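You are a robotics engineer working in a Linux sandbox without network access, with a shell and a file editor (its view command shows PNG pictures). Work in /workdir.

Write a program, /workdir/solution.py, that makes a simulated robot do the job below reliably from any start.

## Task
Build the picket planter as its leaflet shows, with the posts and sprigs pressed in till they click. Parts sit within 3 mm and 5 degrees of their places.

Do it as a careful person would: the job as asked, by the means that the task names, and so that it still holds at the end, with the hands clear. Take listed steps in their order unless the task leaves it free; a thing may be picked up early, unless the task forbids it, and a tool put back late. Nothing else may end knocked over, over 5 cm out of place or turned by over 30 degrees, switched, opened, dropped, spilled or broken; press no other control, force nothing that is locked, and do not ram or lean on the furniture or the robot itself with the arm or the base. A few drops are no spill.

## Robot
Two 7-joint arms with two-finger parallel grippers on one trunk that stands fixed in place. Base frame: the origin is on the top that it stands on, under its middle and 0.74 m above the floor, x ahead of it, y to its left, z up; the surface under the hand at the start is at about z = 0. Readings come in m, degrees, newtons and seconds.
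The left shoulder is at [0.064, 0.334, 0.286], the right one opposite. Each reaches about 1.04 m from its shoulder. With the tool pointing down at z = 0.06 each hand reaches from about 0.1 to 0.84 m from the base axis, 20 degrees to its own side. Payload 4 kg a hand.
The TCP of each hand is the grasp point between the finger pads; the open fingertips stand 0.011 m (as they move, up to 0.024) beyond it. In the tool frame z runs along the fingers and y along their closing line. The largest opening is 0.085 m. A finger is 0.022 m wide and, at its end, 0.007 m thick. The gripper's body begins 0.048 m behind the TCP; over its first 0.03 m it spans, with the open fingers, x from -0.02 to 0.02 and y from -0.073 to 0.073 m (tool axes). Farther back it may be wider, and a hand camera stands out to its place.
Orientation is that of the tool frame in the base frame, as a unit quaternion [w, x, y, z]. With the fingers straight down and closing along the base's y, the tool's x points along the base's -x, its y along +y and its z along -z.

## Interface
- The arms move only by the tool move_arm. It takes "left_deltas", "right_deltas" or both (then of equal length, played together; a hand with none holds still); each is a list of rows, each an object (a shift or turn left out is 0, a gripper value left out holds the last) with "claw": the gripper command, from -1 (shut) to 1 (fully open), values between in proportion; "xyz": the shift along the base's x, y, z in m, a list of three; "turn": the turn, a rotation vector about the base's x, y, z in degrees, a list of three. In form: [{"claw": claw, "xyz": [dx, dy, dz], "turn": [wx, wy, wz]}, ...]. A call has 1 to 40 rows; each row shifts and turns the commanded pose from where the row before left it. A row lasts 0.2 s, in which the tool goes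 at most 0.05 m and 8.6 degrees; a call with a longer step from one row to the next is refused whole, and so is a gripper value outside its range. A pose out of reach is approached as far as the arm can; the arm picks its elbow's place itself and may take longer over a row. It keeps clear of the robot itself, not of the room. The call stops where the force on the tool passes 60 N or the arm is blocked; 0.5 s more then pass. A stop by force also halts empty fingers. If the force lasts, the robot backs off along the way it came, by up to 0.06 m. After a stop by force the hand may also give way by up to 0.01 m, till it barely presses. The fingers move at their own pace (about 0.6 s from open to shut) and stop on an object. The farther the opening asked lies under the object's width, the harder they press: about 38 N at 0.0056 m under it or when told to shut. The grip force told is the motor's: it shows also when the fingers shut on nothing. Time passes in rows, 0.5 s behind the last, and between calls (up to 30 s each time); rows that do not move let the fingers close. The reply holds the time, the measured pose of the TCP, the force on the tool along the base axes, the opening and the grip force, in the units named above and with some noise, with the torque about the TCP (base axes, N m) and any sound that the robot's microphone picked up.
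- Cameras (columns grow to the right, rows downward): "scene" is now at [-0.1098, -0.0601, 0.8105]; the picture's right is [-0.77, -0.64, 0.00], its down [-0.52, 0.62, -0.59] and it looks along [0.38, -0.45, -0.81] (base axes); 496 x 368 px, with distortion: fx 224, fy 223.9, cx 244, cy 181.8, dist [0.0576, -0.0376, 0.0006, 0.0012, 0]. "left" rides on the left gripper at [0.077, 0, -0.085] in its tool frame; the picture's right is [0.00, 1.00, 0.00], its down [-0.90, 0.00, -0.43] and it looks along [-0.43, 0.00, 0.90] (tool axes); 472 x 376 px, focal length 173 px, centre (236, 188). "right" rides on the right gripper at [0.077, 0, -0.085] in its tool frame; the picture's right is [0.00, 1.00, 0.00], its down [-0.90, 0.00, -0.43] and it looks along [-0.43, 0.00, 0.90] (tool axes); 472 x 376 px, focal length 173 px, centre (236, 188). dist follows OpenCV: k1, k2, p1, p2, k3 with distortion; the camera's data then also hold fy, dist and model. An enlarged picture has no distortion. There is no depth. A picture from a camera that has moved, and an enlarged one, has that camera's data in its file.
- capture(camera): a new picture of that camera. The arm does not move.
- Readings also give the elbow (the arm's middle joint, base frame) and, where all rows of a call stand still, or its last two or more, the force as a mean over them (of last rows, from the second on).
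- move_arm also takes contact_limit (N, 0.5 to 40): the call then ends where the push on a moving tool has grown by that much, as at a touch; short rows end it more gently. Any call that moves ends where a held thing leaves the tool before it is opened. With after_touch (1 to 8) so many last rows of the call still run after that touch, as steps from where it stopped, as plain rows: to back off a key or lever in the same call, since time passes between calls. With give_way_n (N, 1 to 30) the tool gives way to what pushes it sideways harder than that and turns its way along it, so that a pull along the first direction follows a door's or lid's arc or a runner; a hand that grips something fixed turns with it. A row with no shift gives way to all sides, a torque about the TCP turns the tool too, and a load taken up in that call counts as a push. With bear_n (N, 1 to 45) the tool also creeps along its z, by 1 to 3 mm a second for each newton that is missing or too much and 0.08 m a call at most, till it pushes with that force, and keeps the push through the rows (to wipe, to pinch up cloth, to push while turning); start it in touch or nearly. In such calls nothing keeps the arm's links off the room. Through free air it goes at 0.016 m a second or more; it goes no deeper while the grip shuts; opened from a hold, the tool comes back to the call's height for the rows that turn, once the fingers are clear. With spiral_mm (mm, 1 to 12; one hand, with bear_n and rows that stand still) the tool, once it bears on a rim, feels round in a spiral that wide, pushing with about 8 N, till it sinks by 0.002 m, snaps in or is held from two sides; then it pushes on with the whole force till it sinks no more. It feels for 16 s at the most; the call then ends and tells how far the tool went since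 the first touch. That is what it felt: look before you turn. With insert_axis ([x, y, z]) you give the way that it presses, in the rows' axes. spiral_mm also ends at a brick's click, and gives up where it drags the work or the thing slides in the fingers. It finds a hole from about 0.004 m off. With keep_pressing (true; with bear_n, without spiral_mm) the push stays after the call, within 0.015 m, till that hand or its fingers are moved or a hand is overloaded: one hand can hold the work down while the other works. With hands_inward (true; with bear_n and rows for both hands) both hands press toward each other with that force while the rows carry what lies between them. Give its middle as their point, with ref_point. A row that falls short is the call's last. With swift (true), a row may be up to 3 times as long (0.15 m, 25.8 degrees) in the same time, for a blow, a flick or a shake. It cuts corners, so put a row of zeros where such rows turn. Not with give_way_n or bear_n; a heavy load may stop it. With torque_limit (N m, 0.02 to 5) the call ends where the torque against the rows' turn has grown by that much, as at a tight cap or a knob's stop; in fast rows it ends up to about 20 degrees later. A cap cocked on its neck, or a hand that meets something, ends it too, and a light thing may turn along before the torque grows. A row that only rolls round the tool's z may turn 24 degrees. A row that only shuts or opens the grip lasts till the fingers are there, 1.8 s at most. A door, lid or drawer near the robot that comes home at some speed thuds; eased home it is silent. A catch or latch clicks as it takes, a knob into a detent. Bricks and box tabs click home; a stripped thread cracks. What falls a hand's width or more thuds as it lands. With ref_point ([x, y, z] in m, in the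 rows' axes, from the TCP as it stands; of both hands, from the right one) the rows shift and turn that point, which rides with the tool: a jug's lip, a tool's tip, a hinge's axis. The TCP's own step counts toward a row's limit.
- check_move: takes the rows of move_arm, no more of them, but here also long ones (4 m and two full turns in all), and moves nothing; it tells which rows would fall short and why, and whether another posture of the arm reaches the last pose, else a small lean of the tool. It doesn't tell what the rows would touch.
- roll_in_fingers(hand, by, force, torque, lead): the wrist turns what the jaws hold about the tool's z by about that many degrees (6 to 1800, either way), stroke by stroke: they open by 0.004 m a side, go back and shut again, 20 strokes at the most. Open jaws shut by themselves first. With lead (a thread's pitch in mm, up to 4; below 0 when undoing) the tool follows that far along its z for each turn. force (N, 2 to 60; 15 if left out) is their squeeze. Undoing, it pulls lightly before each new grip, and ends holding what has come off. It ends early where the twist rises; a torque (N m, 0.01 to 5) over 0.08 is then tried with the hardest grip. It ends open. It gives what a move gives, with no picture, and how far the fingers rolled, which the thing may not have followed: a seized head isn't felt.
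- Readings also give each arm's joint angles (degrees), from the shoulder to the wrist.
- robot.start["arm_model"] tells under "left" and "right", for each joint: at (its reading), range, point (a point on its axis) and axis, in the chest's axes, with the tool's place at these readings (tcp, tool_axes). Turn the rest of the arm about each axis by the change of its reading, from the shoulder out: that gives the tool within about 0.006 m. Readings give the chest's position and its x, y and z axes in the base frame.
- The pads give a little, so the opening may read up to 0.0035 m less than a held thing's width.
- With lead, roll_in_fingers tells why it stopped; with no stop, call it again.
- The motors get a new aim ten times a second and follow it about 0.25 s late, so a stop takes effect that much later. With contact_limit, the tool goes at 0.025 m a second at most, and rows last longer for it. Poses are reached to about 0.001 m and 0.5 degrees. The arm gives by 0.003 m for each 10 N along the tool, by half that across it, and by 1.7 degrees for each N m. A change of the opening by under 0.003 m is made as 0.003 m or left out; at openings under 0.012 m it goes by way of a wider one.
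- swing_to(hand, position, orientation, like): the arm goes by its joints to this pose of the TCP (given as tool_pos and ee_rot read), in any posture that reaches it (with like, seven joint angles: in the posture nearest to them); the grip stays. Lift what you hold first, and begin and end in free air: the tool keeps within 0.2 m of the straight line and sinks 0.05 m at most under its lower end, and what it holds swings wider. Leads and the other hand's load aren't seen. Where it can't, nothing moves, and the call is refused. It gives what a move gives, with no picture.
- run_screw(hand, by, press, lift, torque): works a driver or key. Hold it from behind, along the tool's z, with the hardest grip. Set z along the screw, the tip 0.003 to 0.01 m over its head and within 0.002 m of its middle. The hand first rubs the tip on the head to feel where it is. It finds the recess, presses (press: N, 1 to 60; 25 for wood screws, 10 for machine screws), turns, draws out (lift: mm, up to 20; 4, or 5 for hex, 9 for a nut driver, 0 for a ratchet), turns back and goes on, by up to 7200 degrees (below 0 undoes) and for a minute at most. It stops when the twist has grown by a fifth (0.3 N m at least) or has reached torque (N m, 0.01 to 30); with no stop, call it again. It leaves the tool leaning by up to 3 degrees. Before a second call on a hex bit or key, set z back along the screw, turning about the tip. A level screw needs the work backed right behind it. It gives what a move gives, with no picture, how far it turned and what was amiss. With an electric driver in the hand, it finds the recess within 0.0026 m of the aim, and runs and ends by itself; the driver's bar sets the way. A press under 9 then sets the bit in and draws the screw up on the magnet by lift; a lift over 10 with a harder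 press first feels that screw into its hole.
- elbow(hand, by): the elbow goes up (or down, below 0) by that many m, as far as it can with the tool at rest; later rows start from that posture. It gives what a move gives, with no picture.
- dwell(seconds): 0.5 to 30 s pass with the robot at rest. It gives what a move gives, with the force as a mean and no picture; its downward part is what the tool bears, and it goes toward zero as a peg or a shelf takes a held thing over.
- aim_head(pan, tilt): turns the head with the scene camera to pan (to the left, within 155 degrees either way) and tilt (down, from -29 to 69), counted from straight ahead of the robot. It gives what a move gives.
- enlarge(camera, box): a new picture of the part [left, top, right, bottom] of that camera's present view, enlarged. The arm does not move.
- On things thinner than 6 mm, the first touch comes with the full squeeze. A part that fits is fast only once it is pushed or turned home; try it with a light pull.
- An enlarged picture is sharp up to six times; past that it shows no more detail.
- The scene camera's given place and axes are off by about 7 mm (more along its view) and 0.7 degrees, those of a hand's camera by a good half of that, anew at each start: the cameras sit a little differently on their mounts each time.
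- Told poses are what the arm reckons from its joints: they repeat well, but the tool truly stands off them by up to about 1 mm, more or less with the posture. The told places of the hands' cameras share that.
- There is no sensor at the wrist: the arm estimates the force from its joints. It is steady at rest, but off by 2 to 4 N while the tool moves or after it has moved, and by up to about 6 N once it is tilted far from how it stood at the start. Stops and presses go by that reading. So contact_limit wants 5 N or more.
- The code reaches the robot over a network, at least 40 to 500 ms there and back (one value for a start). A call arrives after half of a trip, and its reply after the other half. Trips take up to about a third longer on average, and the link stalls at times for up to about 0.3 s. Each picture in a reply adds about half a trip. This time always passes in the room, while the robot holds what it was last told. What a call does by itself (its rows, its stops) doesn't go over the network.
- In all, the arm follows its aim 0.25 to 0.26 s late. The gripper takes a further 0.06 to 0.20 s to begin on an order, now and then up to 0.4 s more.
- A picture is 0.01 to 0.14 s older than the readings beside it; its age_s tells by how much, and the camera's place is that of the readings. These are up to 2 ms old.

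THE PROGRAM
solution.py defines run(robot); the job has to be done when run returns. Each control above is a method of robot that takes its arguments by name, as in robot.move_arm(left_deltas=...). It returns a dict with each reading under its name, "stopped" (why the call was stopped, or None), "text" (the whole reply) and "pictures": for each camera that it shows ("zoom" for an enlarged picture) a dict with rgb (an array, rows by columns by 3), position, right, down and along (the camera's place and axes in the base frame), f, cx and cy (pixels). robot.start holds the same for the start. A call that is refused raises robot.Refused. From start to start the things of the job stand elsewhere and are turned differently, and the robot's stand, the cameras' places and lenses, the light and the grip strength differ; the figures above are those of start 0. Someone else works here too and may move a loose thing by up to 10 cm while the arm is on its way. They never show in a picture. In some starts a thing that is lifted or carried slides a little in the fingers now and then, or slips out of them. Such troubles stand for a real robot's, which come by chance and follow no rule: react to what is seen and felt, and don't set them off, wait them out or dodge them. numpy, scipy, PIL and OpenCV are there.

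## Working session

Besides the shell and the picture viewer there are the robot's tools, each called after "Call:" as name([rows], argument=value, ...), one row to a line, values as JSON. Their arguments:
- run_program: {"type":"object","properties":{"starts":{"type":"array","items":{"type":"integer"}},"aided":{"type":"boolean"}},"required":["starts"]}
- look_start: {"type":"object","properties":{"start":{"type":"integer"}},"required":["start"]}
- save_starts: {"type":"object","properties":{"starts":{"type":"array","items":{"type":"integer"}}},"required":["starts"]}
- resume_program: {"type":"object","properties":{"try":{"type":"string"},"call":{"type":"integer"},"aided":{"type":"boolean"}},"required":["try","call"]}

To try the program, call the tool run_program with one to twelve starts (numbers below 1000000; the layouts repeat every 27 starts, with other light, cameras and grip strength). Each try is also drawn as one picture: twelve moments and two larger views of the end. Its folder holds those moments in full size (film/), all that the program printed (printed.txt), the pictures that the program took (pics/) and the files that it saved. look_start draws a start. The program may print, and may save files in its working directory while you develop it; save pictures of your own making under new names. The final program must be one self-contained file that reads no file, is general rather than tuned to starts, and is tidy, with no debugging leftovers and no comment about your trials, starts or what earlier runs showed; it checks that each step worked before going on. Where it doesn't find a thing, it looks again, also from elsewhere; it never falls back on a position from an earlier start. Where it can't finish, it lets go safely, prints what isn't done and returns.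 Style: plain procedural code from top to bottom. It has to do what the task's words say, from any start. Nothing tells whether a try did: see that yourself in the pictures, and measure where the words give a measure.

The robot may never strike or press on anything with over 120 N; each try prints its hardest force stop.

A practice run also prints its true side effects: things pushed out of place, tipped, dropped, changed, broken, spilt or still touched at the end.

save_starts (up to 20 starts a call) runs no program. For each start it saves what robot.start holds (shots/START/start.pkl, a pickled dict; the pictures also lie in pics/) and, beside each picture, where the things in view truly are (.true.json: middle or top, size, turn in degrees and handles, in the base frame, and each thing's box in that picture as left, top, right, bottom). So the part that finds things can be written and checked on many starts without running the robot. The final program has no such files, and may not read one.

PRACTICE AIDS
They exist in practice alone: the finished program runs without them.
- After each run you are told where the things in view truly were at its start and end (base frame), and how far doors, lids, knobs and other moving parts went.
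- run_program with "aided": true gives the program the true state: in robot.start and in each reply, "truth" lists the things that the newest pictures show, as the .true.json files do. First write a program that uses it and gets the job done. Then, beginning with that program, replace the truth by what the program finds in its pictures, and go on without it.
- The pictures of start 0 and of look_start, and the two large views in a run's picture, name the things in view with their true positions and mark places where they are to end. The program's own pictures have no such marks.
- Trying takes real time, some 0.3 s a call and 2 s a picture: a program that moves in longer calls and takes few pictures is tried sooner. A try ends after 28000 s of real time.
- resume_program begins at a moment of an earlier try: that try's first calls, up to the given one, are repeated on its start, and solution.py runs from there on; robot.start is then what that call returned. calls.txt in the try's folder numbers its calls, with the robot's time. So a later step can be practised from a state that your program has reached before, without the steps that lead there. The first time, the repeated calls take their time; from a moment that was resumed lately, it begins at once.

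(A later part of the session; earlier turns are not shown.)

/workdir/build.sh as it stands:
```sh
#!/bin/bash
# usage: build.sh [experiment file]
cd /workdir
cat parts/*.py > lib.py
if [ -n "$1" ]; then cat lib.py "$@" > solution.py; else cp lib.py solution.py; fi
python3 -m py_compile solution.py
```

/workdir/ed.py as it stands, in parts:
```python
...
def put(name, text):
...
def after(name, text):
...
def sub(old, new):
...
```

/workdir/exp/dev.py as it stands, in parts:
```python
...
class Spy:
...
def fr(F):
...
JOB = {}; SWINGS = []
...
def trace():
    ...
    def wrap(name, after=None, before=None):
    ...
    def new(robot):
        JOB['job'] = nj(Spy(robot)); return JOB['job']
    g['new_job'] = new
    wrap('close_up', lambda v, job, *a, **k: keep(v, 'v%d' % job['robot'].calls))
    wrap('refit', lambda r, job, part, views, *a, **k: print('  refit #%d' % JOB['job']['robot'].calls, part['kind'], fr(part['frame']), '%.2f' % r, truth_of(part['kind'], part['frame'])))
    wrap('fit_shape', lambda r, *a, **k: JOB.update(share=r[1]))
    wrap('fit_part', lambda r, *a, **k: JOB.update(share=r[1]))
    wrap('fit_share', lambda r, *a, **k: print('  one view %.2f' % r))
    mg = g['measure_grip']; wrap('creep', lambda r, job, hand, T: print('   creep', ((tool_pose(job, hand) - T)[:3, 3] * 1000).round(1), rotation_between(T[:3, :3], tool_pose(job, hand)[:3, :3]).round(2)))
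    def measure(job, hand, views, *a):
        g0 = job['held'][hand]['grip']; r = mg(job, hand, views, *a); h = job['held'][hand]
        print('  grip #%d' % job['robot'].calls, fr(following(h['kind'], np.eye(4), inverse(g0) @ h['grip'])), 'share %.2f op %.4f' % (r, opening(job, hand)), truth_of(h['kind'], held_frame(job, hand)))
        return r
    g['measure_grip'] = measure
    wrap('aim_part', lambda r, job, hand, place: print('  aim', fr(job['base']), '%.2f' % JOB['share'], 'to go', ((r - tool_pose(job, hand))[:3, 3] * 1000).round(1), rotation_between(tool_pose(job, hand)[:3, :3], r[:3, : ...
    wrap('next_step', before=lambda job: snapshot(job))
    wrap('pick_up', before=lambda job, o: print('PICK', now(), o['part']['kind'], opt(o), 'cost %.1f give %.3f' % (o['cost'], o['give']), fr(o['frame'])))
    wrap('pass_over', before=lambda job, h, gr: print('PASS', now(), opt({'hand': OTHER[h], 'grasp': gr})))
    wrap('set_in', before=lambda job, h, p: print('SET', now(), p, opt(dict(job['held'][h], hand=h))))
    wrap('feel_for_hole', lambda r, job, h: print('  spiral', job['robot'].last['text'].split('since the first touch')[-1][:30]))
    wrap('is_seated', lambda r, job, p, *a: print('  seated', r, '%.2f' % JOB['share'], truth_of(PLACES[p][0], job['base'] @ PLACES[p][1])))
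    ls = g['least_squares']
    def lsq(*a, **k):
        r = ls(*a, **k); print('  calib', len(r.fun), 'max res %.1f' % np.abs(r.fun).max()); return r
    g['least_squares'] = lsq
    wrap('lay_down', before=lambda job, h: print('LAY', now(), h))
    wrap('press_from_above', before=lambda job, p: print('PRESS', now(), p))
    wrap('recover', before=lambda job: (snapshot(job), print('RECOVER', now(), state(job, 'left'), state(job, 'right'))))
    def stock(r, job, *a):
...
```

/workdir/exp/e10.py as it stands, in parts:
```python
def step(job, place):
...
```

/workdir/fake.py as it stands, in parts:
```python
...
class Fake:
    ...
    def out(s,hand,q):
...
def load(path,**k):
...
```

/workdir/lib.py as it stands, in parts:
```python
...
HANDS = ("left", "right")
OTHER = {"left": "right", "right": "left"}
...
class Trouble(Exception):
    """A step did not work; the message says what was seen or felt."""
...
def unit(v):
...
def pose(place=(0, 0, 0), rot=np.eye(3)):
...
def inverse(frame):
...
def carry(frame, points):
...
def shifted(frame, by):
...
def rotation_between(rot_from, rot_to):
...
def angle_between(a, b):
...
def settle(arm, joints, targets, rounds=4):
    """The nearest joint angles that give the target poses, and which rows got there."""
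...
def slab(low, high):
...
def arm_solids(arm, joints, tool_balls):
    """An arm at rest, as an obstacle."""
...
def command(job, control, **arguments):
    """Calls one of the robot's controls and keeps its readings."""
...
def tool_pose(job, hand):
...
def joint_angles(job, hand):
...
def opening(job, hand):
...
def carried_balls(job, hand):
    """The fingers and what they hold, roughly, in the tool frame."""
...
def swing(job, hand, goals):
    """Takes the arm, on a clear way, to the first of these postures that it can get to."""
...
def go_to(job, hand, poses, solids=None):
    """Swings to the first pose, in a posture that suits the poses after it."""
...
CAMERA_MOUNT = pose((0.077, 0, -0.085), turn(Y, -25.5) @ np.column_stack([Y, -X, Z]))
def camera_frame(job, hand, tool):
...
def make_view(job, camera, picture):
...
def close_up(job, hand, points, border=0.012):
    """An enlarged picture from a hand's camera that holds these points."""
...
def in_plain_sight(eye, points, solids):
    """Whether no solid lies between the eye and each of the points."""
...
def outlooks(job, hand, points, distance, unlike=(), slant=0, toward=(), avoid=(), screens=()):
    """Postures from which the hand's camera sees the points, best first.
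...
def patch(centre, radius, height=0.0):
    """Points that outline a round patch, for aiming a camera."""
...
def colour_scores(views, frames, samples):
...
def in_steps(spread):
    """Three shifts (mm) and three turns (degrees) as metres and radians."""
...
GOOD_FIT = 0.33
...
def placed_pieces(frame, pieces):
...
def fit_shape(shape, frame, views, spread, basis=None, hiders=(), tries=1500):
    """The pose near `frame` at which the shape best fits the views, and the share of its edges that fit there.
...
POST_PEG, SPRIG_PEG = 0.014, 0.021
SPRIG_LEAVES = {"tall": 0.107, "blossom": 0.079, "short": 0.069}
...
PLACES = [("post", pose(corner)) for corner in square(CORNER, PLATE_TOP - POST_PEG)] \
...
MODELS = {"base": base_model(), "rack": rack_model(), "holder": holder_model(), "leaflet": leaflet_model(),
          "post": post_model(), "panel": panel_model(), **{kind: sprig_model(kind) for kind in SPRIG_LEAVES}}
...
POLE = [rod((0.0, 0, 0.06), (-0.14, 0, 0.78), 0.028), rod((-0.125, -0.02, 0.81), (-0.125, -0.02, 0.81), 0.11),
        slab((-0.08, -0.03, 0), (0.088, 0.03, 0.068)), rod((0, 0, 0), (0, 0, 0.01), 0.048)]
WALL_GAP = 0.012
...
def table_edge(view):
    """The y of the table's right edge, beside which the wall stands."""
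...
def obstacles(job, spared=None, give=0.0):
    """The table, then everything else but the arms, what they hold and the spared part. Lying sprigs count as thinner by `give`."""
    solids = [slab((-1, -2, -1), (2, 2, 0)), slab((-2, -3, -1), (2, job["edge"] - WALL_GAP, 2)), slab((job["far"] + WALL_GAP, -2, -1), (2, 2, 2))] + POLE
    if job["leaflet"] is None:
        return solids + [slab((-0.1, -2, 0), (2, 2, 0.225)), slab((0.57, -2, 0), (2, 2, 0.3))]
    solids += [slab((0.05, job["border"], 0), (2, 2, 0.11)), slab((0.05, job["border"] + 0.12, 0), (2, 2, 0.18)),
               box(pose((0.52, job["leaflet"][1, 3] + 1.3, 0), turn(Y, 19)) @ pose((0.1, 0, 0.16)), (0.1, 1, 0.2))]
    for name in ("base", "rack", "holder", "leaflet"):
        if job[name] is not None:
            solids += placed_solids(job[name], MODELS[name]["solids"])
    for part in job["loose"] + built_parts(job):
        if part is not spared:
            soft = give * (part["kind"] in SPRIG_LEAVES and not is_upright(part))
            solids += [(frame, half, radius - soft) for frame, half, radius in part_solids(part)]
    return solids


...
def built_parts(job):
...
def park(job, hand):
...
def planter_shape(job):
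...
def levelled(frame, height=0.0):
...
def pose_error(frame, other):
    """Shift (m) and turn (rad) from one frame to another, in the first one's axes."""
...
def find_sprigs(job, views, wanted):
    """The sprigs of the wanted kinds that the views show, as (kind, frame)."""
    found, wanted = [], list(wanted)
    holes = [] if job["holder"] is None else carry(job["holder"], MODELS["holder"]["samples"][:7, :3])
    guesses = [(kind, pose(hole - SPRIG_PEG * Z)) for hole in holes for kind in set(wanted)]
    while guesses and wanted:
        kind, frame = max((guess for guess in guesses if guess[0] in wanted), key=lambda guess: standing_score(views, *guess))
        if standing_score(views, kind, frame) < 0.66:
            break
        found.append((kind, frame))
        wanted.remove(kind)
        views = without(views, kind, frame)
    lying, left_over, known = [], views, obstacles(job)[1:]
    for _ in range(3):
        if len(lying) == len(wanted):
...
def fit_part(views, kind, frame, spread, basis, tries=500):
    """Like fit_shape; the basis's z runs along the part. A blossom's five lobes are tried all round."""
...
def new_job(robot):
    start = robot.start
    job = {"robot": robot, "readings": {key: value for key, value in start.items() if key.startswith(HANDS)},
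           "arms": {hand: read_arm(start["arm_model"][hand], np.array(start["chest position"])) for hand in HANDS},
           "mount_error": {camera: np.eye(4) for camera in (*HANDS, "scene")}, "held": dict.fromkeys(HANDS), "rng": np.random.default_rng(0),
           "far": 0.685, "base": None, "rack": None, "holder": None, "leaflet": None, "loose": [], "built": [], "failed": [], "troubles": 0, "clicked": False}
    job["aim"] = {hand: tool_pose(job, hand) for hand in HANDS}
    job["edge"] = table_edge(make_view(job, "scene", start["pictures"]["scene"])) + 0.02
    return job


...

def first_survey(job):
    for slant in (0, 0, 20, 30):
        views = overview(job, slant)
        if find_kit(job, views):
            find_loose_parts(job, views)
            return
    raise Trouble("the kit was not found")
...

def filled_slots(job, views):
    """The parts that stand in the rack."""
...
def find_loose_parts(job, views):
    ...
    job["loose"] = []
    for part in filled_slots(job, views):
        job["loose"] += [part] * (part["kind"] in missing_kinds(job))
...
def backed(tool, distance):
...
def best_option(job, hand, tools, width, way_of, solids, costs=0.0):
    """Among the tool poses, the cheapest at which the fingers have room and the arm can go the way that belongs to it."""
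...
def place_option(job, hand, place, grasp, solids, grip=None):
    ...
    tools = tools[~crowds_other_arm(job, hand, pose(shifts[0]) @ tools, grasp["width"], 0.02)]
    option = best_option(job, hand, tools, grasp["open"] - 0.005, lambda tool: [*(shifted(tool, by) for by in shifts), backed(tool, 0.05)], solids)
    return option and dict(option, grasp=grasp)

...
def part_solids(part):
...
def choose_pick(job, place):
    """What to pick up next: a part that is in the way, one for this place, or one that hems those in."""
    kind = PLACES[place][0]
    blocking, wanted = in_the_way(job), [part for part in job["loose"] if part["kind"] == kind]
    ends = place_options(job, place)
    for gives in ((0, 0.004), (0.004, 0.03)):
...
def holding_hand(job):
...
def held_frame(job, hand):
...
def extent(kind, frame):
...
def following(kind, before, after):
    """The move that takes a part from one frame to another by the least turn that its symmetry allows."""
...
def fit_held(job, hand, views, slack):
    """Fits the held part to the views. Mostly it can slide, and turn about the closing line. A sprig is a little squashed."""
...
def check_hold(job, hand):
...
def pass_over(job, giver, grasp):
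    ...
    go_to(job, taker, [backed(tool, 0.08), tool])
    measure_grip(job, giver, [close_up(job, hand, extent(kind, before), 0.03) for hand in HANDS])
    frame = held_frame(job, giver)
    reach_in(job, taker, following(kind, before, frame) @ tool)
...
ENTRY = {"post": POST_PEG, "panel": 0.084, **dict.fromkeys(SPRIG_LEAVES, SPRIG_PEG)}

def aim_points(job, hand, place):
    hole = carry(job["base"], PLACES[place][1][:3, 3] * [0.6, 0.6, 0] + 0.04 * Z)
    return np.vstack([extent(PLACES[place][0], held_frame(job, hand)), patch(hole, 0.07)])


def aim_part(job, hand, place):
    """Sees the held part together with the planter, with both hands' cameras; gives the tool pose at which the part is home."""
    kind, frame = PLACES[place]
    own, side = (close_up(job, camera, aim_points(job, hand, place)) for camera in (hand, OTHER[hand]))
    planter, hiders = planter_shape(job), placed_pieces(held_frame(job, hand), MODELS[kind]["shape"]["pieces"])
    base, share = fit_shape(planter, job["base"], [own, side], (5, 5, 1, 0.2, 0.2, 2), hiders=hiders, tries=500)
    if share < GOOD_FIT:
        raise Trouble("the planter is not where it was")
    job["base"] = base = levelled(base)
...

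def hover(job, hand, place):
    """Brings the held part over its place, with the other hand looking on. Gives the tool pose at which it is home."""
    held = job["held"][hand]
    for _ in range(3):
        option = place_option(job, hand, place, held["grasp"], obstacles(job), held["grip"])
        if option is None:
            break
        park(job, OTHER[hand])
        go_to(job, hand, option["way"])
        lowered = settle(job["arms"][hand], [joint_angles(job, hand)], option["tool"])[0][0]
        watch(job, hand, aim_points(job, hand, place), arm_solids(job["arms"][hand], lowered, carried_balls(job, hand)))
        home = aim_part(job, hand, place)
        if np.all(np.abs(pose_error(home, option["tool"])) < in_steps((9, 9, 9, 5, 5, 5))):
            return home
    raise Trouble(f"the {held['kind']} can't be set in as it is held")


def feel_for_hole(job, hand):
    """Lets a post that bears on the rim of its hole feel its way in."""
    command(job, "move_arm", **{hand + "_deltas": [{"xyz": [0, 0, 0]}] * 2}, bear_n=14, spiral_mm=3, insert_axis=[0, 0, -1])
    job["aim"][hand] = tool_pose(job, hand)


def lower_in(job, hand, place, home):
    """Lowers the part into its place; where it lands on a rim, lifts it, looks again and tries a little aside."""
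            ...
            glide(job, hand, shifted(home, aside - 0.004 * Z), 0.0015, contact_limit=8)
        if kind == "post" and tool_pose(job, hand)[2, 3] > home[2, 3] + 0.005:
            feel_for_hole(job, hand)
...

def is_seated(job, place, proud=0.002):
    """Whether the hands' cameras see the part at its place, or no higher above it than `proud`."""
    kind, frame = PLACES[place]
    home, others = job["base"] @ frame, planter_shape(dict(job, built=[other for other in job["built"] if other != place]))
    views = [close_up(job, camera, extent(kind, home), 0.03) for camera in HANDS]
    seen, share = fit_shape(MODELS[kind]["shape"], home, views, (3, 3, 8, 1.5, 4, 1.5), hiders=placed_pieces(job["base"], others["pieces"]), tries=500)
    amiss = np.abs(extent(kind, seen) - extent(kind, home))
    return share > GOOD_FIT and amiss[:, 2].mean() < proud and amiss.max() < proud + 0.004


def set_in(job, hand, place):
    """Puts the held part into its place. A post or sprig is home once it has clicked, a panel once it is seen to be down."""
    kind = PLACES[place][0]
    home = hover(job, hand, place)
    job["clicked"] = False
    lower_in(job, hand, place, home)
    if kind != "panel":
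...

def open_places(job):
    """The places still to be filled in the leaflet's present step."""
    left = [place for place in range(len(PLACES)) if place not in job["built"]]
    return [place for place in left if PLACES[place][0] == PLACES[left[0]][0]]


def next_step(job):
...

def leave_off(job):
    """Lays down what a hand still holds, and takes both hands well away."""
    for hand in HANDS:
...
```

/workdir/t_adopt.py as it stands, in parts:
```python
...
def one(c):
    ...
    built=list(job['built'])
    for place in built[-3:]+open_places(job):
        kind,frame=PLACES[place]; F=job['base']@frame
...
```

```bash
cd /workdir && cp -r parts parts_028 && cat > p6.py <<'EOF'
from ed import *
put('aim_points', '''
def aim_points(job, hand, place):
    hole = carry(job["base"], PLACES[place][1][:3, 3] * [0.6, 0.6, 0] + 0.04 * Z)
    return np.vstack([extent(PLACES[place][0], held_frame(job, hand)), patch(hole, 0.07)])


def align(job, views, planter, place, hiders):
    """Corrects each view's camera by how it sees the planter round this place."""
    base = job["base"]
    for view in views:
        seen, _ = fit_shape(planter, base, [view], (2.5, 2.5, 2.5, 0.15, 0.15, 0.3), base @ pose(PLACES[place][1][:3, 3] + 0.04 * Z), hiders, 150)
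        view.update(frame=base @ inverse(seen) @ view["frame"], hiders=placed_pieces(base, planter["pieces"]))
''')
put('aim_part', '''
def sight_part(job, hand, place, least=GOOD_FIT):
    """Sees the held part together with the planter, with both hands' cameras; tells whether the part was made out."""
    views = [close_up(job, camera, aim_points(job, hand, place)) for camera in (hand, OTHER[hand])]
    planter, hiders = planter_shape(job), placed_pieces(held_frame(job, hand), MODELS[PLACES[place][0]]["shape"]["pieces"])
    base, share = fit_shape(planter, job["base"], views, (5, 5, 1, 0.2, 0.2, 2), hiders=hiders, tries=500)
    if share < GOOD_FIT:
        raise Trouble("the planter is not where it was")
    job["base"] = levelled(base)
    align(job, views, planter, place, hiders)
    return measure_grip(job, hand, views, least)


def home_pose(job, hand, place):
    """The tool pose at which the held part is home."""
    kind, frame = PLACES[place]
    return following(kind, held_frame(job, hand), job["base"] @ frame) @ tool_pose(job, hand)
''')
put('hover', '''
def hover(job, hand, place):
    """Brings the held part over its place, with the other hand looking on."""
    held = job["held"][hand]
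    kind, screens = held["kind"], [solid for part in built_parts(job) for solid in part_solids(part)]
    for _ in range(3):
        option = place_option(job, hand, place, held["grasp"], obstacles(job), held["grip"])
        if option is None:
            break
        park(job, OTHER[hand])
        go_to(job, hand, option["way"])
        lowered = settle(job["arms"][hand], [joint_angles(job, hand)], option["tool"])[0][0]
        at_entry = extent(kind, shifted(option["tool"], (ENTRY[kind] + 0.009) * Z) @ held["grip"])
        watch(job, hand, np.vstack([extent(kind, held_frame(job, hand)), at_entry, at_entry]),
              arm_solids(job["arms"][hand], lowered, carried_balls(job, hand)), screens)
        if not sight_part(job, hand, place):
            raise Trouble(f"the {kind} is not as it was in the fingers")
        if np.all(np.abs(pose_error(home_pose(job, hand, place), option["tool"])) < in_steps((9, 9, 9, 5, 5, 5))):
            return
    raise Trouble(f"the {kind} can't be set in as it is held")
''')
sub('def lower_in(job, hand, place, home):', 'def lower_in(job, hand, place):')
sub('''    kind = PLACES[place][0]
    entry = ENTRY[kind] * Z
''', '''    kind, home = PLACES[place][0], home_pose(job, hand, place)
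    entry = ENTRY[kind] * Z
''')
sub('''        home = aim_part(job, hand, place)
        aside''', '''        sight_part(job, hand, place, 0.4)
        home = home_pose(job, hand, place)
        aside''')
sub('if kind == "post" and tool_pose', 'if kind == "post" and not job["clicked"] and tool_pose')
sub('''    home = hover(job, hand, place)
    job["clicked"] = False
    lower_in(job, hand, place, home)''', '''    hover(job, hand, place)
    job["clicked"] = False
    lower_in(job, hand, place)''')
put('is_seated', '''
def is_seated(job, place, proud=0.002):
    """Whether the hands' cameras see the part at its place, or no higher above it than `proud`."""
    kind, frame = PLACES[place]
    home, shape = job["base"] @ frame, MODELS[kind]["shape"]
    views = [close_up(job, camera, extent(kind, home), 0.03) for camera in HANDS]
    align(job, views, planter_shape(dict(job, built=[other for other in job["built"] if other != place])), place, placed_pieces(home, shape["pieces"]))
    seen, share = fit_part(views, kind, home, (2, 2, 8, 1.5, 4, 1.5), home)
    amiss = np.abs(extent(kind, seen) - extent(kind, home))
    return share > GOOD_FIT and amiss[:, 2].mean() < proud and amiss.max() < proud + 0.004
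''')
put('measure_grip', '''
def measure_grip(job, hand, views, least=GOOD_FIT):
    """Works out from the views how the part sits in the fingers now; tells whether they show it well enough for that."""
    check_hold(job, hand)
    frame, share = fit_held(job, hand, views, 1)
    if share < 0.6:
        far_frame, far_share = fit_held(job, hand, views, 3.5)
        if far_share > share + 0.1:
            frame, share = far_frame, far_share
    if share > least:
        job["held"][hand]["grip"] = inverse(tool_pose(job, hand)) @ frame
    return share > least
''')
put('watch', '''
def watch(job, hand, points, avoid, screens):
    """Brings the other hand's camera to where it sees these points from the side that this hand's own camera can't judge."""
    side = unit(tool_pose(job, hand)[:3, 1] * [1, 1, 0])
    choices = outlooks(job, OTHER[hand], points, 0.27, toward=[0.7 * Z + side, 0.7 * Z - side], avoid=avoid, screens=screens)
    swing(job, OTHER[hand], [joints for _, joints in choices[:5]])
''')
sub('''    measure_grip(job, giver, [close_up(job, hand, extent(kind, before), 0.03) for hand in HANDS])
''', '''    if not measure_grip(job, giver, [close_up(job, hand, extent(kind, before), 0.03) for hand in HANDS]):
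        raise Trouble(f"the {kind} is not as it was in the fingers")
''')
# parts left standing in the planter
sub('''    guesses = [(kind, pose(hole - SPRIG_PEG * Z)) for hole in holes for kind in set(wanted)]
''', '''    guesses = [(kind, pose(hole - SPRIG_PEG * Z)) for hole in holes for kind in set(wanted)]
    guesses += [(kind, job["base"] @ frame) for kind, frame in (PLACES[place] for place in open_places(job)) if kind in wanted]
''')
sub('< 0.66:', '< 0.5:')
after('filled_slots', '''
def unsettled_parts(job, views):
    """The posts or panels that stand in the planter without being known to be home."""
    parts, hiders = [], placed_pieces(job["base"], planter_shape(job)["pieces"])
    for kind, frame in (PLACES[place] for place in open_places(job)):
        if kind not in SPRIG_LEAVES and colour_scores(views, job["base"] @ frame, MODELS[kind]["samples"]) > 0.85:
            frame, share = fit_shape(MODELS[kind]["shape"], job["base"] @ frame, views, (2, 2, 12, 2, 4, 2), hiders=hiders, tries=500)
            parts += [{"kind": kind, "frame": frame}] * int(share > 0.4)
    return parts
''')
sub('for part in filled_slots(job, views):', 'for part in filled_slots(job, views) + unsettled_parts(job, views):')
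put('open_places', '''
def open_places(job):
    """The places still to be filled in the leaflet's present step."""
    left = [place for place in range(len(PLACES)) if place not in job["built"]]
    return [place for place in left if PLACES[place][0] == PLACES[left[0]][0]]
''')
sub('''    solids = [slab((-1, -2, -1), (2, 2, 0)), slab((-2, -3, -1), (2, job["edge"] - WALL_GAP, 2)), slab((job["far"] + WALL_GAP, -2, -1), (2, 2, 2))] + POLE
''', '''    solids = [slab((-1, -2, -1), (2, 2, 0)), slab((-2, -3, -1), (2, job["edge"] - WALL_GAP, 2)), slab((job["far"] + WALL_GAP, -2, -1), (2, 2, 2)),
              slab((-2, -3, -1), (2, job["edge"] - WALL_GAP / 2, 0.1))] + POLE
''')
# the table's edge: look again if it isn't seen
sub('''    job["edge"] = table_edge(make_view(job, "scene", start["pictures"]["scene"])) + 0.02
''', '')
sub('"far": 0.685, "base"', '"edge": None, "far": 0.685, "base"')
after('new_job', '''
def rough_edge(job):
    """The table's right edge as the head's camera sees it, with some margin."""
    edge = table_edge(make_view(job, "scene", job["robot"].start["pictures"]["scene"]))
    for pan in (-60, -35, -85):
        if edge is None:
            command(job, "aim_head", pan=pan, tilt=50)
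            edge = table_edge(make_view(job, "scene", command(job, "capture", camera="scene")["pictures"]["scene"]))
    if edge is None:
        raise Trouble("the table was not found")
    return edge + 0.02
''')
sub('''def first_survey(job):
''', '''def first_survey(job):
    job["edge"] = rough_edge(job)
''')
sub('''    leave_off(job)
    left''', '''    if job["base"] is not None:
        leave_off(job)
    left''')
EOF
python3 p6.py && python3 - <<'EOF'
s=open('/workdir/exp/dev.py').read()
s=s.replace("""'share %.2f op %.4f' % (r, opening(job, hand))""","""'%s share %.2f op %.4f' % (r, JOB['shares'].pop() if JOB.get('shares') else 0, opening(job, hand))""")
s=s.replace("""    wrap('aim_part', lambda r, job, hand, place: print('  aim', fr(job['base']), '%.2f' % JOB['share'], 'to go', ((r - tool_pose(job, hand))[:3, 3] * 1000).round(1), rotation_between(tool_pose(job, hand)[:3, :3], r[:3, :3]).round(1)))
""","""    def sighted(ok, job, hand, place, *a):
        r = home_pose(job, hand, place); print('  aim', fr(job['base']), 'to go', ((r - tool_pose(job, hand))[:3, 3] * 1000).round(1), rotation_between(tool_pose(job, hand)[:3, :3], r[:3, :3]).round(1))
    wrap('sight_part', sighted)
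    wrap('fit_held', lambda r, job, h, v, slack: JOB.update(shares=[max([r[1]] + (JOB.get('shares', []) if slack > 1 else []))]))
""")
open('/workdir/exp/dev.py','w').write(s)
EOF
./build.sh exp/dev.py && cat fake.py | head -70
```

```text
from lib import *
import lib,pickle
class Fake:
    class Refused(Exception): pass
    def __init__(s,job,refuse=(),n=0,say=True): s.job=job; s.n=n; s.refuse=refuse; s.say=say
    def out(s,hand,q):
        T=forward(s.job['arms'][hand],q[None])[0][0]; x,y,z,w=Rotation.from_matrix(T[:3,:3]).as_quat()
        return {hand+'_tool_pos':T[:3,3],hand+'_ee_rot':[w,x,y,z],hand+'_joint angles':q,'stopped':None}
    def swing_to(s,hand,position,orientation,like):
        s.n+=1; job=s.job; q=np.array(like); arm=job['arms'][hand]; line=np.linspace(joint_angles(job,hand),q,20)
        if s.say: print(s.n,hand,q.round(0),'elbow',forward(arm,q[None])[1][0,3].round(3),'min gap %.3f'%arm_gaps(arm,line,carried_balls(job,hand),obstacles(job)+other_arm(job,hand)).min(), 'REFUSED'*(s.n in s.refuse))
        if s.n in s.refuse: raise s.Refused()
        return s.out(hand,q)
    def enlarge(s,**k): raise SystemExit
def load(path,**k):
    job=pickle.load(open(path,'rb')); job.setdefault('troubles',0); job['robot']=Fake(job,n=int(path.split('_')[-1][:-4]),**k)
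    for h in job['held'].values():
        if h: h.setdefault('troubles', 0)
        if h: h['grasp'] = min(GRASPS[h['kind']], key=lambda g: np.abs(g['tool'] - h['grasp']['tool']).sum() + abs(g['open'] - h['grasp']['open']))
    return job
```

```bash
cd /workdir && cat > t_watch.py <<'EOF'
from fake import *
import re,glob,sys,time
np.set_printoptions(precision=3,suppress=True,linewidth=200)
for d in sorted(glob.glob(sys.argv[1])):
    txt=open(d+'/printed.txt').read()
    for m in re.finditer(r'SET #(\d+) \S+ \S+ (\d+)',txt):
        place=int(m[2])
        if place not in (3,7,8,10,12,14): continue
        job=load(d+'/job_%s.pkl'%m[1],say=False); hand=holding_hand(job); t=time.time()
        try: hover(job,hand,place)
        except SystemExit: pass
        eye=camera_frame(job,OTHER[hand],tool_pose(job,OTHER[hand]))[:3,3]; own=camera_frame(job,hand,tool_pose(job,hand))[:3,3]
        kind,F=PLACES[place]; low=extent(kind,shifted(job['base']@F,(ENTRY[kind]+0.009)*Z)); S=[s for p in built_parts(job) for s in part_solids(p)]
        own_low=own+(home_pose(job,hand,place)[:3,3]+(ENTRY[kind]+0.009)*Z-tool_pose(job,hand)[:3,3])
        w=eye-low.mean(0); side=unit(tool_pose(job,hand)[:3,1]*[1,1,0])
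        print(d[5:],place,'dist %.2f tilt %.0f azim %.0f seen %.2f own %.2f'%(np.linalg.norm(w),angle_between(w,Z),min(angle_between(w*[1,1,0],side),angle_between(w*[1,1,0],-side)),in_plain_sight(eye,low,S).mean(),in_plain_sight(own_low,low,S).mean()),'t%.0f'%(time.time()-t),flush=True)
EOF
python3 t_watch.py 'runs/028_start2[13]' & python3 t_watch.py 'runs/028_start[34]' > /tmp/b.txt; wait; cat /tmp/b.txt
```

```text
028_start21 3 dist 0.27 tilt 49 azim 5 seen 1.00 own 1.00 t0
028_start21 7 dist 0.27 tilt 51 azim 2 seen 1.00 own 1.00 t0
028_start21 8 dist 0.28 tilt 48 azim 2 seen 1.00 own 1.00 t0
028_start21 10 dist 0.28 tilt 60 azim 18 seen 1.00 own 1.00 t0
028_start21 12 dist 0.29 tilt 36 azim 6 seen 1.00 own 0.44 t1
028_start21 12 dist 0.29 tilt 36 azim 6 seen 1.00 own 0.44 t3
028_start21 14 dist 0.29 tilt 49 azim 11 seen 1.00 own 0.88 t0
028_start23 3 dist 0.28 tilt 50 azim 13 seen 1.00 own 1.00 t0
028_start23 7 dist 0.27 tilt 51 azim 10 seen 1.00 own 1.00 t0
028_start23 8 dist 0.28 tilt 48 azim 40 seen 1.00 own 1.00 t1
028_start23 10 dist 0.29 tilt 48 azim 3 seen 1.00 own 0.19 t0
028_start23 12 dist 0.29 tilt 35 azim 32 seen 1.00 own 1.00 t1
028_start23 12 dist 0.29 tilt 35 azim 32 seen 1.00 own 1.00 t0
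028_start23 14 dist 0.28 tilt 61 azim 16 seen 1.00 own 0.94 t1
028_start3 3 dist 0.28 tilt 50 azim 7 seen 1.00 own 1.00 t0
028_start3 7 dist 0.27 tilt 51 azim 7 seen 1.00 own 1.00 t0
028_start3 8 dist 0.28 tilt 61 azim 8 seen 1.00 own 1.00 t1
028_start3 10 dist 0.28 tilt 60 azim 31 seen 1.00 own 1.00 t0
028_start3 12 dist 0.36 tilt 37 azim 33 seen 1.00 own 1.00 t1
028_start3 12 dist 0.36 tilt 24 azim 22 seen 1.00 own 1.00 t4
028_start3 14 dist 0.29 tilt 36 azim 5 seen 1.00 own 1.00 t0
028_start4 3 dist 0.28 tilt 50 azim 22 seen 1.00 own 1.00 t0
028_start4 7 dist 0.27 tilt 51 azim 7 seen 1.00 own 1.00 t0
028_start4 8 dist 0.28 tilt 48 azim 23 seen 1.00 own 1.00 t0
028_start4 10 dist 0.28 tilt 60 azim 7 seen 1.00 own 1.00 t0
028_start4 12 dist 0.45 tilt 50 azim 2 seen 0.81 own 0.12 t1
028_start4 14 dist 0.29 tilt 48 azim 9 seen 1.00 own 1.00 t1
```

```bash
cd /workdir && python3 - <<'EOF'
from ed import *
sub('''    option = best_option(job, hand, tools, grasp["open"] - 0.005, lambda tool: [*(shifted(tool, by) for by in shifts), backed(tool, 0.05)], solids)
''', '''    blind = ~in_plain_sight(carry(job["base"] @ frame, 0.06 * Z), (tools @ CAMERA_MOUNT)[:, :3, 3] + 0.03 * Z, solids)
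    option = best_option(job, hand, tools, grasp["open"] - 0.005, lambda tool: [*(shifted(tool, by) for by in shifts), backed(tool, 0.05)], solids, 0.4 * blind)
''')
EOF
./build.sh exp/dev.py; python3 t_watch.py 'runs/028_start2[13]' & python3 t_watch.py 'runs/028_start[34]' > /tmp/b.txt; wait; cat /tmp/b.txt; python3 - <<'EOF'
from lib import *
print(in_plain_sight(np.zeros(3), np.empty((0,3)), POLE).shape)
EOF
```

```text
028_start21 3 dist 0.27 tilt 49 azim 5 seen 1.00 own 1.00 t0
028_start21 7 dist 0.27 tilt 51 azim 2 seen 1.00 own 1.00 t0
028_start21 8 dist 0.28 tilt 48 azim 2 seen 1.00 own 1.00 t0
028_start21 10 dist 0.28 tilt 60 azim 18 seen 1.00 own 1.00 t0
028_start21 12 dist 0.29 tilt 36 azim 6 seen 1.00 own 0.44 t1
028_start21 12 dist 0.29 tilt 36 azim 6 seen 1.00 own 0.44 t3
028_start21 14 dist 0.29 tilt 49 azim 11 seen 1.00 own 0.88 t0
028_start23 3 dist 0.28 tilt 50 azim 13 seen 1.00 own 1.00 t0
028_start23 7 dist 0.27 tilt 51 azim 10 seen 1.00 own 1.00 t0
028_start23 8 dist 0.28 tilt 48 azim 40 seen 1.00 own 1.00 t1
028_start23 10 dist 0.29 tilt 48 azim 18 seen 1.00 own 1.00 t0
028_start23 12 dist 0.29 tilt 35 azim 32 seen 1.00 own 1.00 t1
028_start23 12 dist 0.29 tilt 35 azim 32 seen 1.00 own 1.00 t0
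028_start23 14 dist 0.28 tilt 61 azim 16 seen 1.00 own 0.94 t1
028_start3 3 dist 0.28 tilt 50 azim 7 seen 1.00 own 1.00 t0
028_start3 7 dist 0.27 tilt 51 azim 7 seen 1.00 own 1.00 t0
028_start3 8 dist 0.28 tilt 61 azim 8 seen 1.00 own 1.00 t1
028_start3 10 dist 0.28 tilt 60 azim 31 seen 1.00 own 1.00 t0
028_start3 12 dist 0.36 tilt 37 azim 33 seen 1.00 own 1.00 t1
028_start3 12 dist 0.36 tilt 24 azim 22 seen 1.00 own 1.00 t4
028_start3 14 dist 0.29 tilt 36 azim 5 seen 1.00 own 1.00 t0
028_start4 3 dist 0.28 tilt 50 azim 22 seen 1.00 own 1.00 t0
028_start4 7 dist 0.27 tilt 51 azim 7 seen 1.00 own 1.00 t0
028_start4 8 dist 0.28 tilt 48 azim 23 seen 1.00 own 1.00 t0
028_start4 10 dist 0.28 tilt 60 azim 7 seen 1.00 own 1.00 t0
028_start4 12 dist 0.45 tilt 50 azim 2 seen 0.81 own 0.12 t1
028_start4 14 dist 0.29 tilt 48 azim 9 seen 1.00 own 1.00 t1
(0,)
```

Call:
run_program(starts=[29,32,35,36,37,38,39,41,42,44,45,47], aided=true)

```text
start 29: the program ran to its end; ended at 1479 s after 628 calls; force stops 0; side effects: none; picture: runs/029_start29/film.png
truly, at the start (base frame, m): planter base middle [0.228, -0.511, 0.026], turned -87.0 degrees; fence panel middle [0.262, -0.3, 0.053], turned -96.0 degrees; fence panel middle [0.312, -0.306, 0.053], turned -96.0 degrees; fence panel middle [0.361, -0.311, 0.053], turned -96.0 degrees; fence panel middle [0.411, -0.316, 0.053], turned -96.0 degrees; corner post middle [0.214, -0.232, 0.058], turned -96.0 degrees; corner post middle [0.209, -0.274, 0.058], turned -96.0 degrees; corner post middle [0.205, -0.316, 0.058], turned -96.0 degrees; corner post middle [0.201, -0.358, 0.058], turned -96.0 degrees; tall mandarin sprig middle [0.416, -0.798, 0.017], turned -60.0 degrees; blossom sprig middle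 [0.435, -0.479, 0.018], turned 109.0 degrees; blossom sprig middle [0.156, -0.834, 0.017], turned -78.0 degrees; short mandarin sprig middle [0.127, -0.76, 0.027], turned -87.0 degrees; short mandarin sprig middle [0.302, -0.724, 0.051], turned 118.0 degrees; short mandarin sprig middle [0.57, -0.773, 0.025], turned -5.0 degrees; short mandarin sprig middle [0.152, -0.67, 0.023], turned -36.0 degrees
truly, at the end (base frame, m): planter base middle [0.228, -0.511, 0.026], turned -87.0 degrees; fence panel middle [0.224, -0.44, 0.068], turned -177.0 degrees; fence panel middle [0.301, -0.507, 0.068], turned -87.0 degrees; fence panel middle [0.232, -0.583, 0.068], turned -176.0 degrees; fence panel middle [0.156, -0.515, 0.068], turned 94.0 degrees; corner post middle [0.161, -0.587, 0.057], turned 94.0 degrees; corner post middle [0.305, -0.579, 0.057], turned -176.0 degrees; corner post middle [0.296, -0.435, 0.057], turned -86.0 degrees; corner post middle [0.152, -0.444, 0.057], turned -176.0 degrees; tall mandarin sprig middle [0.228, -0.511, 0.129], turned -38.0 degrees; blossom sprig middle [0.232, -0.565, 0.113], turned -93.0 degrees; blossom sprig middle [0.225, -0.457, 0.113], turned 16.0 degrees; short mandarin sprig middle [0.183, -0.541, 0.11], turned -170.0 degrees; short mandarin sprig middle [0.18, -0.487, 0.11], turned 44.0 degrees; short mandarin sprig middle [0.277, -0.535, 0.11], turned -26.0 degrees; short mandarin sprig middle [0.273, -0.481, 0.11], turned 131.0 degrees
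go [-18.    6.1 -99. ] [-1.3 -0.9  0. ]
  grip #572 [ 1.2 -1.7  1. ] [ 0.  -0.3 -1.5] True share 0.51 op 0.0308 err [-0.  -1.2  3.2] tilt 3/2
  aim [ 229.1 -511.5    0. ] [93.6  0.   0. ] to go [  0.3   2.1 -30.7] [-1.7 -0.1  0. ]
   creep [-0.   0.4 -0. ] [-0.23  0.05 -0.03]
   creep [-0.4 -0.8 -0. ] [-0.12  0.04 -0.03]
   #575 move_arm t=1343 stopped=stopped in row 18 (right hand): touch snap
PICK #578 t=1346 real=2189 short Rl105/26 cost 2.6 give 0.000 [ 111.6 -737.1   21.7] [-109.7   89.5 -167.8]
  refit #584 short [ 108.9 -734.9   25.3] [ 34.5  89.7 -22.5] 0.81 err [0.2 1.7 2.6] tilt 89/90
  refit #587 short [ 110.2 -735.7   22.2] [53.3 88.6 -4.2] 0.68 err [0.9 1.3 1.2] tilt 89/89
  one view 0.68
PASS #592 t=1382 real=2232 Lt-48/45
  grip #599 [-0.4 -0.7  0.1] [0.  0.  0.1] True share 0.60 op 0.0044 err [0.9 1.4 1.8] tilt 85/85
SET #604 t=1405 real=2265 14 Lt-48/45
  grip #610 [ 1.7  3.1 -0.3] [-0.  -0.3  1.2] True share 0.58 op 0.0228 err [0.6 0.8 1.5] tilt 1/1
  aim [ 230.1 -510.7    0. ] [93.4  0.   0. ] to go [ -15.    -8.6 -100.1] [-0.1  1.  -0. ]
  grip #614 [-1.2 -0.3  0.1] [-0.   0.6 -0.8] True share 0.47 op 0.0300 err [1.2 0.6 1.5] tilt 1/1
  aim [ 230.1 -510.7    0. ] [93.4  0.   0. ] to go [ -2.5   0.1 -30. ] [-0.5 -1.2 -0. ]
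   creep [-0.8  0.6  0.4] [-0.12 -0.38  0.13]
   creep [ 0.7 -0.7 -0.9] [-0.19  0.42  0.06]
   #617 move_arm t=1455 stopped=stopped in row 18 (left hand): touch snap
The planter is built.
TIMES robot {'swing_to': 868, 'enlarge': 69, 'move_arm': 741} own {'make_view': 4, 'find_way': 10, 'rate_postures': 66, 'outlooks': 12, 'close_up': 73, 'climb': 17, 'find_edges': 6, 'fit_shape': 524, 'fit_part': 132, 'first_survey': 208, 'place_options': 25, 'choose_pick': 99, 'refit': 28, 'fit_share': 2, 'pick_up': 546, 'next_step': 2098, 'fit_held': 33, 'sight_part': 368, 'creep': 116, 'feel_for_hole': 5, 'set_in': 1204, 'is_seated': 13, 'take_stock': 38, 'recover': 64, 'plan_pass': 2, 'pass_over': 238}
TRUE base err [2.1 0.3 0. ] tilt 0/0 ['err [ 1.2  0.7 -0. ] tilt 0/0', 'err [ 1.8  0.4 -0. ] tilt 0/0', 'err [ 2.  1. -0.] tilt 0/0', 'err [ 1.5  0.2 -0. ] tilt 0/0', 'err [ 2.3  0.1 -0.5] tilt 0/0', 'err [ 2.4  0.4 -0.5] tilt 0/0', 'err [ 1.   0.5 -0.5] tilt 0/0', 'err [ 1.9  1.2 -0.5] tilt 0/0', 'err [2.1 0.3 0.5] tilt 0/0', 'err [2.  0.2 0.5] tilt 0/0', 'err [1.3 0.4 0.5] tilt 0/0', 'err [1.9 0.5 0.5] tilt 0/0', 'err [2.  0.6 0.5] tilt 0/0', 'err [1.4 0.1 0.5] tilt 0/0', 'err [2.2 0.  0.5] tilt 0/0']
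END built 15 calls 628 t 1479

start 32: the program ran to its end; ended at 1580 s after 689 calls; force stops 0; side effects: none; picture: runs/029_start32/film.png
truly, at the start (base frame, m): planter base middle [0.23, -0.48, 0.026], turned -90.0 degrees; fence panel middle [0.209, -0.273, 0.053], turned -85.0 degrees; fence panel middle [0.259, -0.269, 0.053], turned -85.0 degrees; fence panel middle [0.309, -0.264, 0.053], turned -85.0 degrees; fence panel middle [0.359, -0.26, 0.053], turned -85.0 degrees; corner post middle [0.149, -0.216, 0.058], turned -85.0 degrees; corner post middle [0.153, -0.257, 0.058], turned -85.0 degrees; corner post middle [0.156, -0.299, 0.058], turned -85.0 degrees; corner post middle [0.16, -0.341, 0.058], turned -85.0 degrees; tall mandarin sprig middle [0.357, -0.443, 0.017], turned -158.0 degrees; blossom sprig middle [0.072, -0.711, 0.027], turned -78.0 degrees; blossom sprig middle [0.254, -0.765, 0.027], turned 43.0 degrees; short mandarin sprig middle [0.41, -0.604, 0.025], turned 31.0 degrees; short mandarin sprig middle [0.008, -0.479, 0.025], turned -160.0 degrees; short mandarin sprig middle [0.173, -0.754, 0.023], turned 51.0 degrees; short mandarin sprig middle [0.466, -0.751, 0.036], turned 13.0 degrees
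truly, at the end (base frame, m): planter base middle [0.23, -0.482, 0.026], turned -89.0 degrees; fence panel middle [0.228, -0.41, 0.068], turned -179.0 degrees; fence panel middle [0.302, -0.48, 0.068], turned 91.0 degrees; fence panel middle [0.231, -0.555, 0.068], turned -179.0 degrees; fence panel middle [0.158, -0.483, 0.068], turned -89.0 degrees; corner post middle [0.303, -0.552, 0.057], turned -179.0 degrees; corner post middle [0.301, -0.408, 0.057], turned -89.0 degrees; corner post middle [0.157, -0.411, 0.057], turned -178.0 degrees; tall mandarin sprig middle [0.23, -0.482, 0.129], turned 151.0 degrees; blossom sprig middle [0.229, -0.428, 0.113], turned 42.0 degrees; blossom sprig middle [0.231, -0.536, 0.113], turned 170.0 degrees; short mandarin sprig middle [0.183, -0.456, 0.11], turned -26.0 degrees; short mandarin sprig middle [0.184, -0.51, 0.11], turned -158.0 degrees; short mandarin sprig middle [0.277, -0.508, 0.11], turned -10.0 degrees; short mandarin sprig middle [0.276, -0.454, 0.11], turned 170.0 degrees
  0.   0. ] to go [  0.2   0.2 -30.1] [-0.2 -0.  -0. ]
   creep [-0.2 -0.5  0.2] [0.23 0.03 0.  ]
   creep [0.6 0.3 0.1] [-0.46  0.08 -0.01]
   #625 move_arm t=1414 stopped=stopped in row 18 (right hand): touch snap
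PICK #628 t=1417 real=2390 short Rl90/26 cost 2.5 give 0.000 [ 457.1 -824.2   60.3] [ -90.8   71.1 -173.5]
  refit #633 short [ 456.7 -825.3   61. ] [ -90.4   72.2 -173.5] 0.75 err [0.1 0.9 0.9] tilt 108/108
  refit #636 short [ 456.9 -824.5   60.4] [ -90.5   71.9 -173.5] 0.76 err [ 0.6  1.5 -0.1] tilt 108/108
  one view 0.84
PASS #641 t=1455 real=2431 Ll-90/26
  grip #646 [-1.  -2.4  1.5] [-0.   0.3 -0.9] True share 0.65 op 0.0224 err [ 3.1 -1.7 -1.6] tilt 97/96
PASS #651 t=1477 real=2464 Rt-12/45
  grip #658 [ 1.5  1.2 -1.2] [ 0.  -0.1 -0.3] True share 0.62 op 0.0044 err [ 1.6 -2.7  0.3] tilt 51/49
SET #663 t=1502 real=2503 14 Rt-12/45
  grip #671 [-1.9  4.1 -0.4] [0.  0.4 1.7] True share 0.56 op 0.0220 err [-1.   3.2  2.3] tilt 2/2
  aim [ 231.  -481.9    0. ] [91.3  0.   0. ] to go [-15.1 -10.2 -99.8] [-1.2  1.3  0. ]
  grip #675 [ 5.7 -0.4  0.8] [ 0.  -1.4 -0. ] True share 0.46 op 0.0291 err [0.8 0.1 1.2] tilt 1/1
  aim [ 231.2 -482.     0. ] [91.4  0.   0. ] to go [ -0.6   1.4 -29.7] [ 1.1  0.7 -0. ]
   creep [-0.  -0.2  0.8] [-0.26  0.1   0.11]
   creep [-0.9  0.3 -0.9] [ 0.05 -0.18  0.09]
   #678 move_arm t=1559 stopped=stopped in row 17 (right hand): touch snap
The planter is built.
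TIMES robot {'swing_to': 955, 'enlarge': 77, 'move_arm': 862} own {'make_view': 4, 'find_way': 14, 'rate_postures': 79, 'outlooks': 14, 'close_up': 81, 'climb': 18, 'find_edges': 6, 'fit_shape': 494, 'fit_part': 120, 'first_survey': 204, 'place_options': 30, 'choose_pick': 111, 'refit': 27, 'fit_share': 2, 'pick_up': 561, 'next_step': 2300, 'fit_held': 30, 'sight_part': 321, 'creep': 121, 'set_in': 1305, 'is_seated': 26, 'take_stock': 47, 'recover': 73, 'plan_pass': 3, 'pass_over': 311, 'press_from_above': 45}
TRUE base err [ 1.2 -0.   0. ] tilt 0/0 ['err [ 1.9 -0.2 -0. ] tilt 0/0', 'err [ 0.4 -0.3 -0. ] tilt 0/0', 'err [ 0.4 -0.8 -0. ] tilt 0/0', 'err [ 0.9 -0.7 -0. ] tilt 0/0', 'err [ 1.2 -0.7 -0.5] tilt 0/0', 'err [ 1.9  1.  -0.5] tilt 0/0', 'err [ 1.1 -0.3 -0.5] tilt 0/0', 'err [ 1.4 -0.  -0.5] tilt 0/0', 'err [ 1.2 -0.   0.5] tilt 0/0', 'err [ 0.8 -0.   0.5] tilt 0/0', 'err [1.5 0.  0.5] tilt 0/0', 'err [ 0.7 -0.1  0.5] tilt 0/0', 'err [ 1.1 -0.1  0.5] tilt 0/0', 'err [1.6 0.1 0.5] tilt 0/0', 'err [1.3 0.1 0.5] tilt 0/0']
END built 15 calls 689 t 1580

start 35: the program ran to its end; ended at 1496 s after 631 calls; force stops 0; side effects: none; picture: runs/029_start35/film.png
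truly, at the start (base frame, m): planter base middle [0.305, -0.442, 0.026], turned -95.0 degrees; fence panel middle [0.292, -0.205, 0.053], turned -95.0 degrees; fence panel middle [0.342, -0.209, 0.053], turned -95.0 degrees; fence panel middle [0.391, -0.214, 0.053], turned -95.0 degrees; fence panel middle [0.441, -0.218, 0.053], turned -95.0 degrees; corner post middle [0.242, -0.138, 0.058], turned -95.0 degrees; corner post middle [0.239, -0.179, 0.058], turned -95.0 degrees; corner post middle [0.235, -0.221, 0.058], turned -95.0 degrees; corner post middle [0.232, -0.263, 0.058], turned -95.0 degrees; tall mandarin sprig middle [0.385, -0.575, 0.105], turned 90.0 degrees; blossom sprig middle [0.163, -0.64, 0.018], turned 15.0 degrees; blossom sprig middle [0.462, -0.612, 0.019], turned -104.0 degrees; short mandarin sprig middle [0.32, -0.736, 0.025], turned -89.0 degrees; short mandarin sprig middle [0.09, -0.489, 0.025], turned -37.0 degrees; short mandarin sprig middle [0.35, -0.645, 0.086], turned 90.0 degrees; short mandarin sprig middle [0.499, -0.432, 0.025], turned -51.0 degrees
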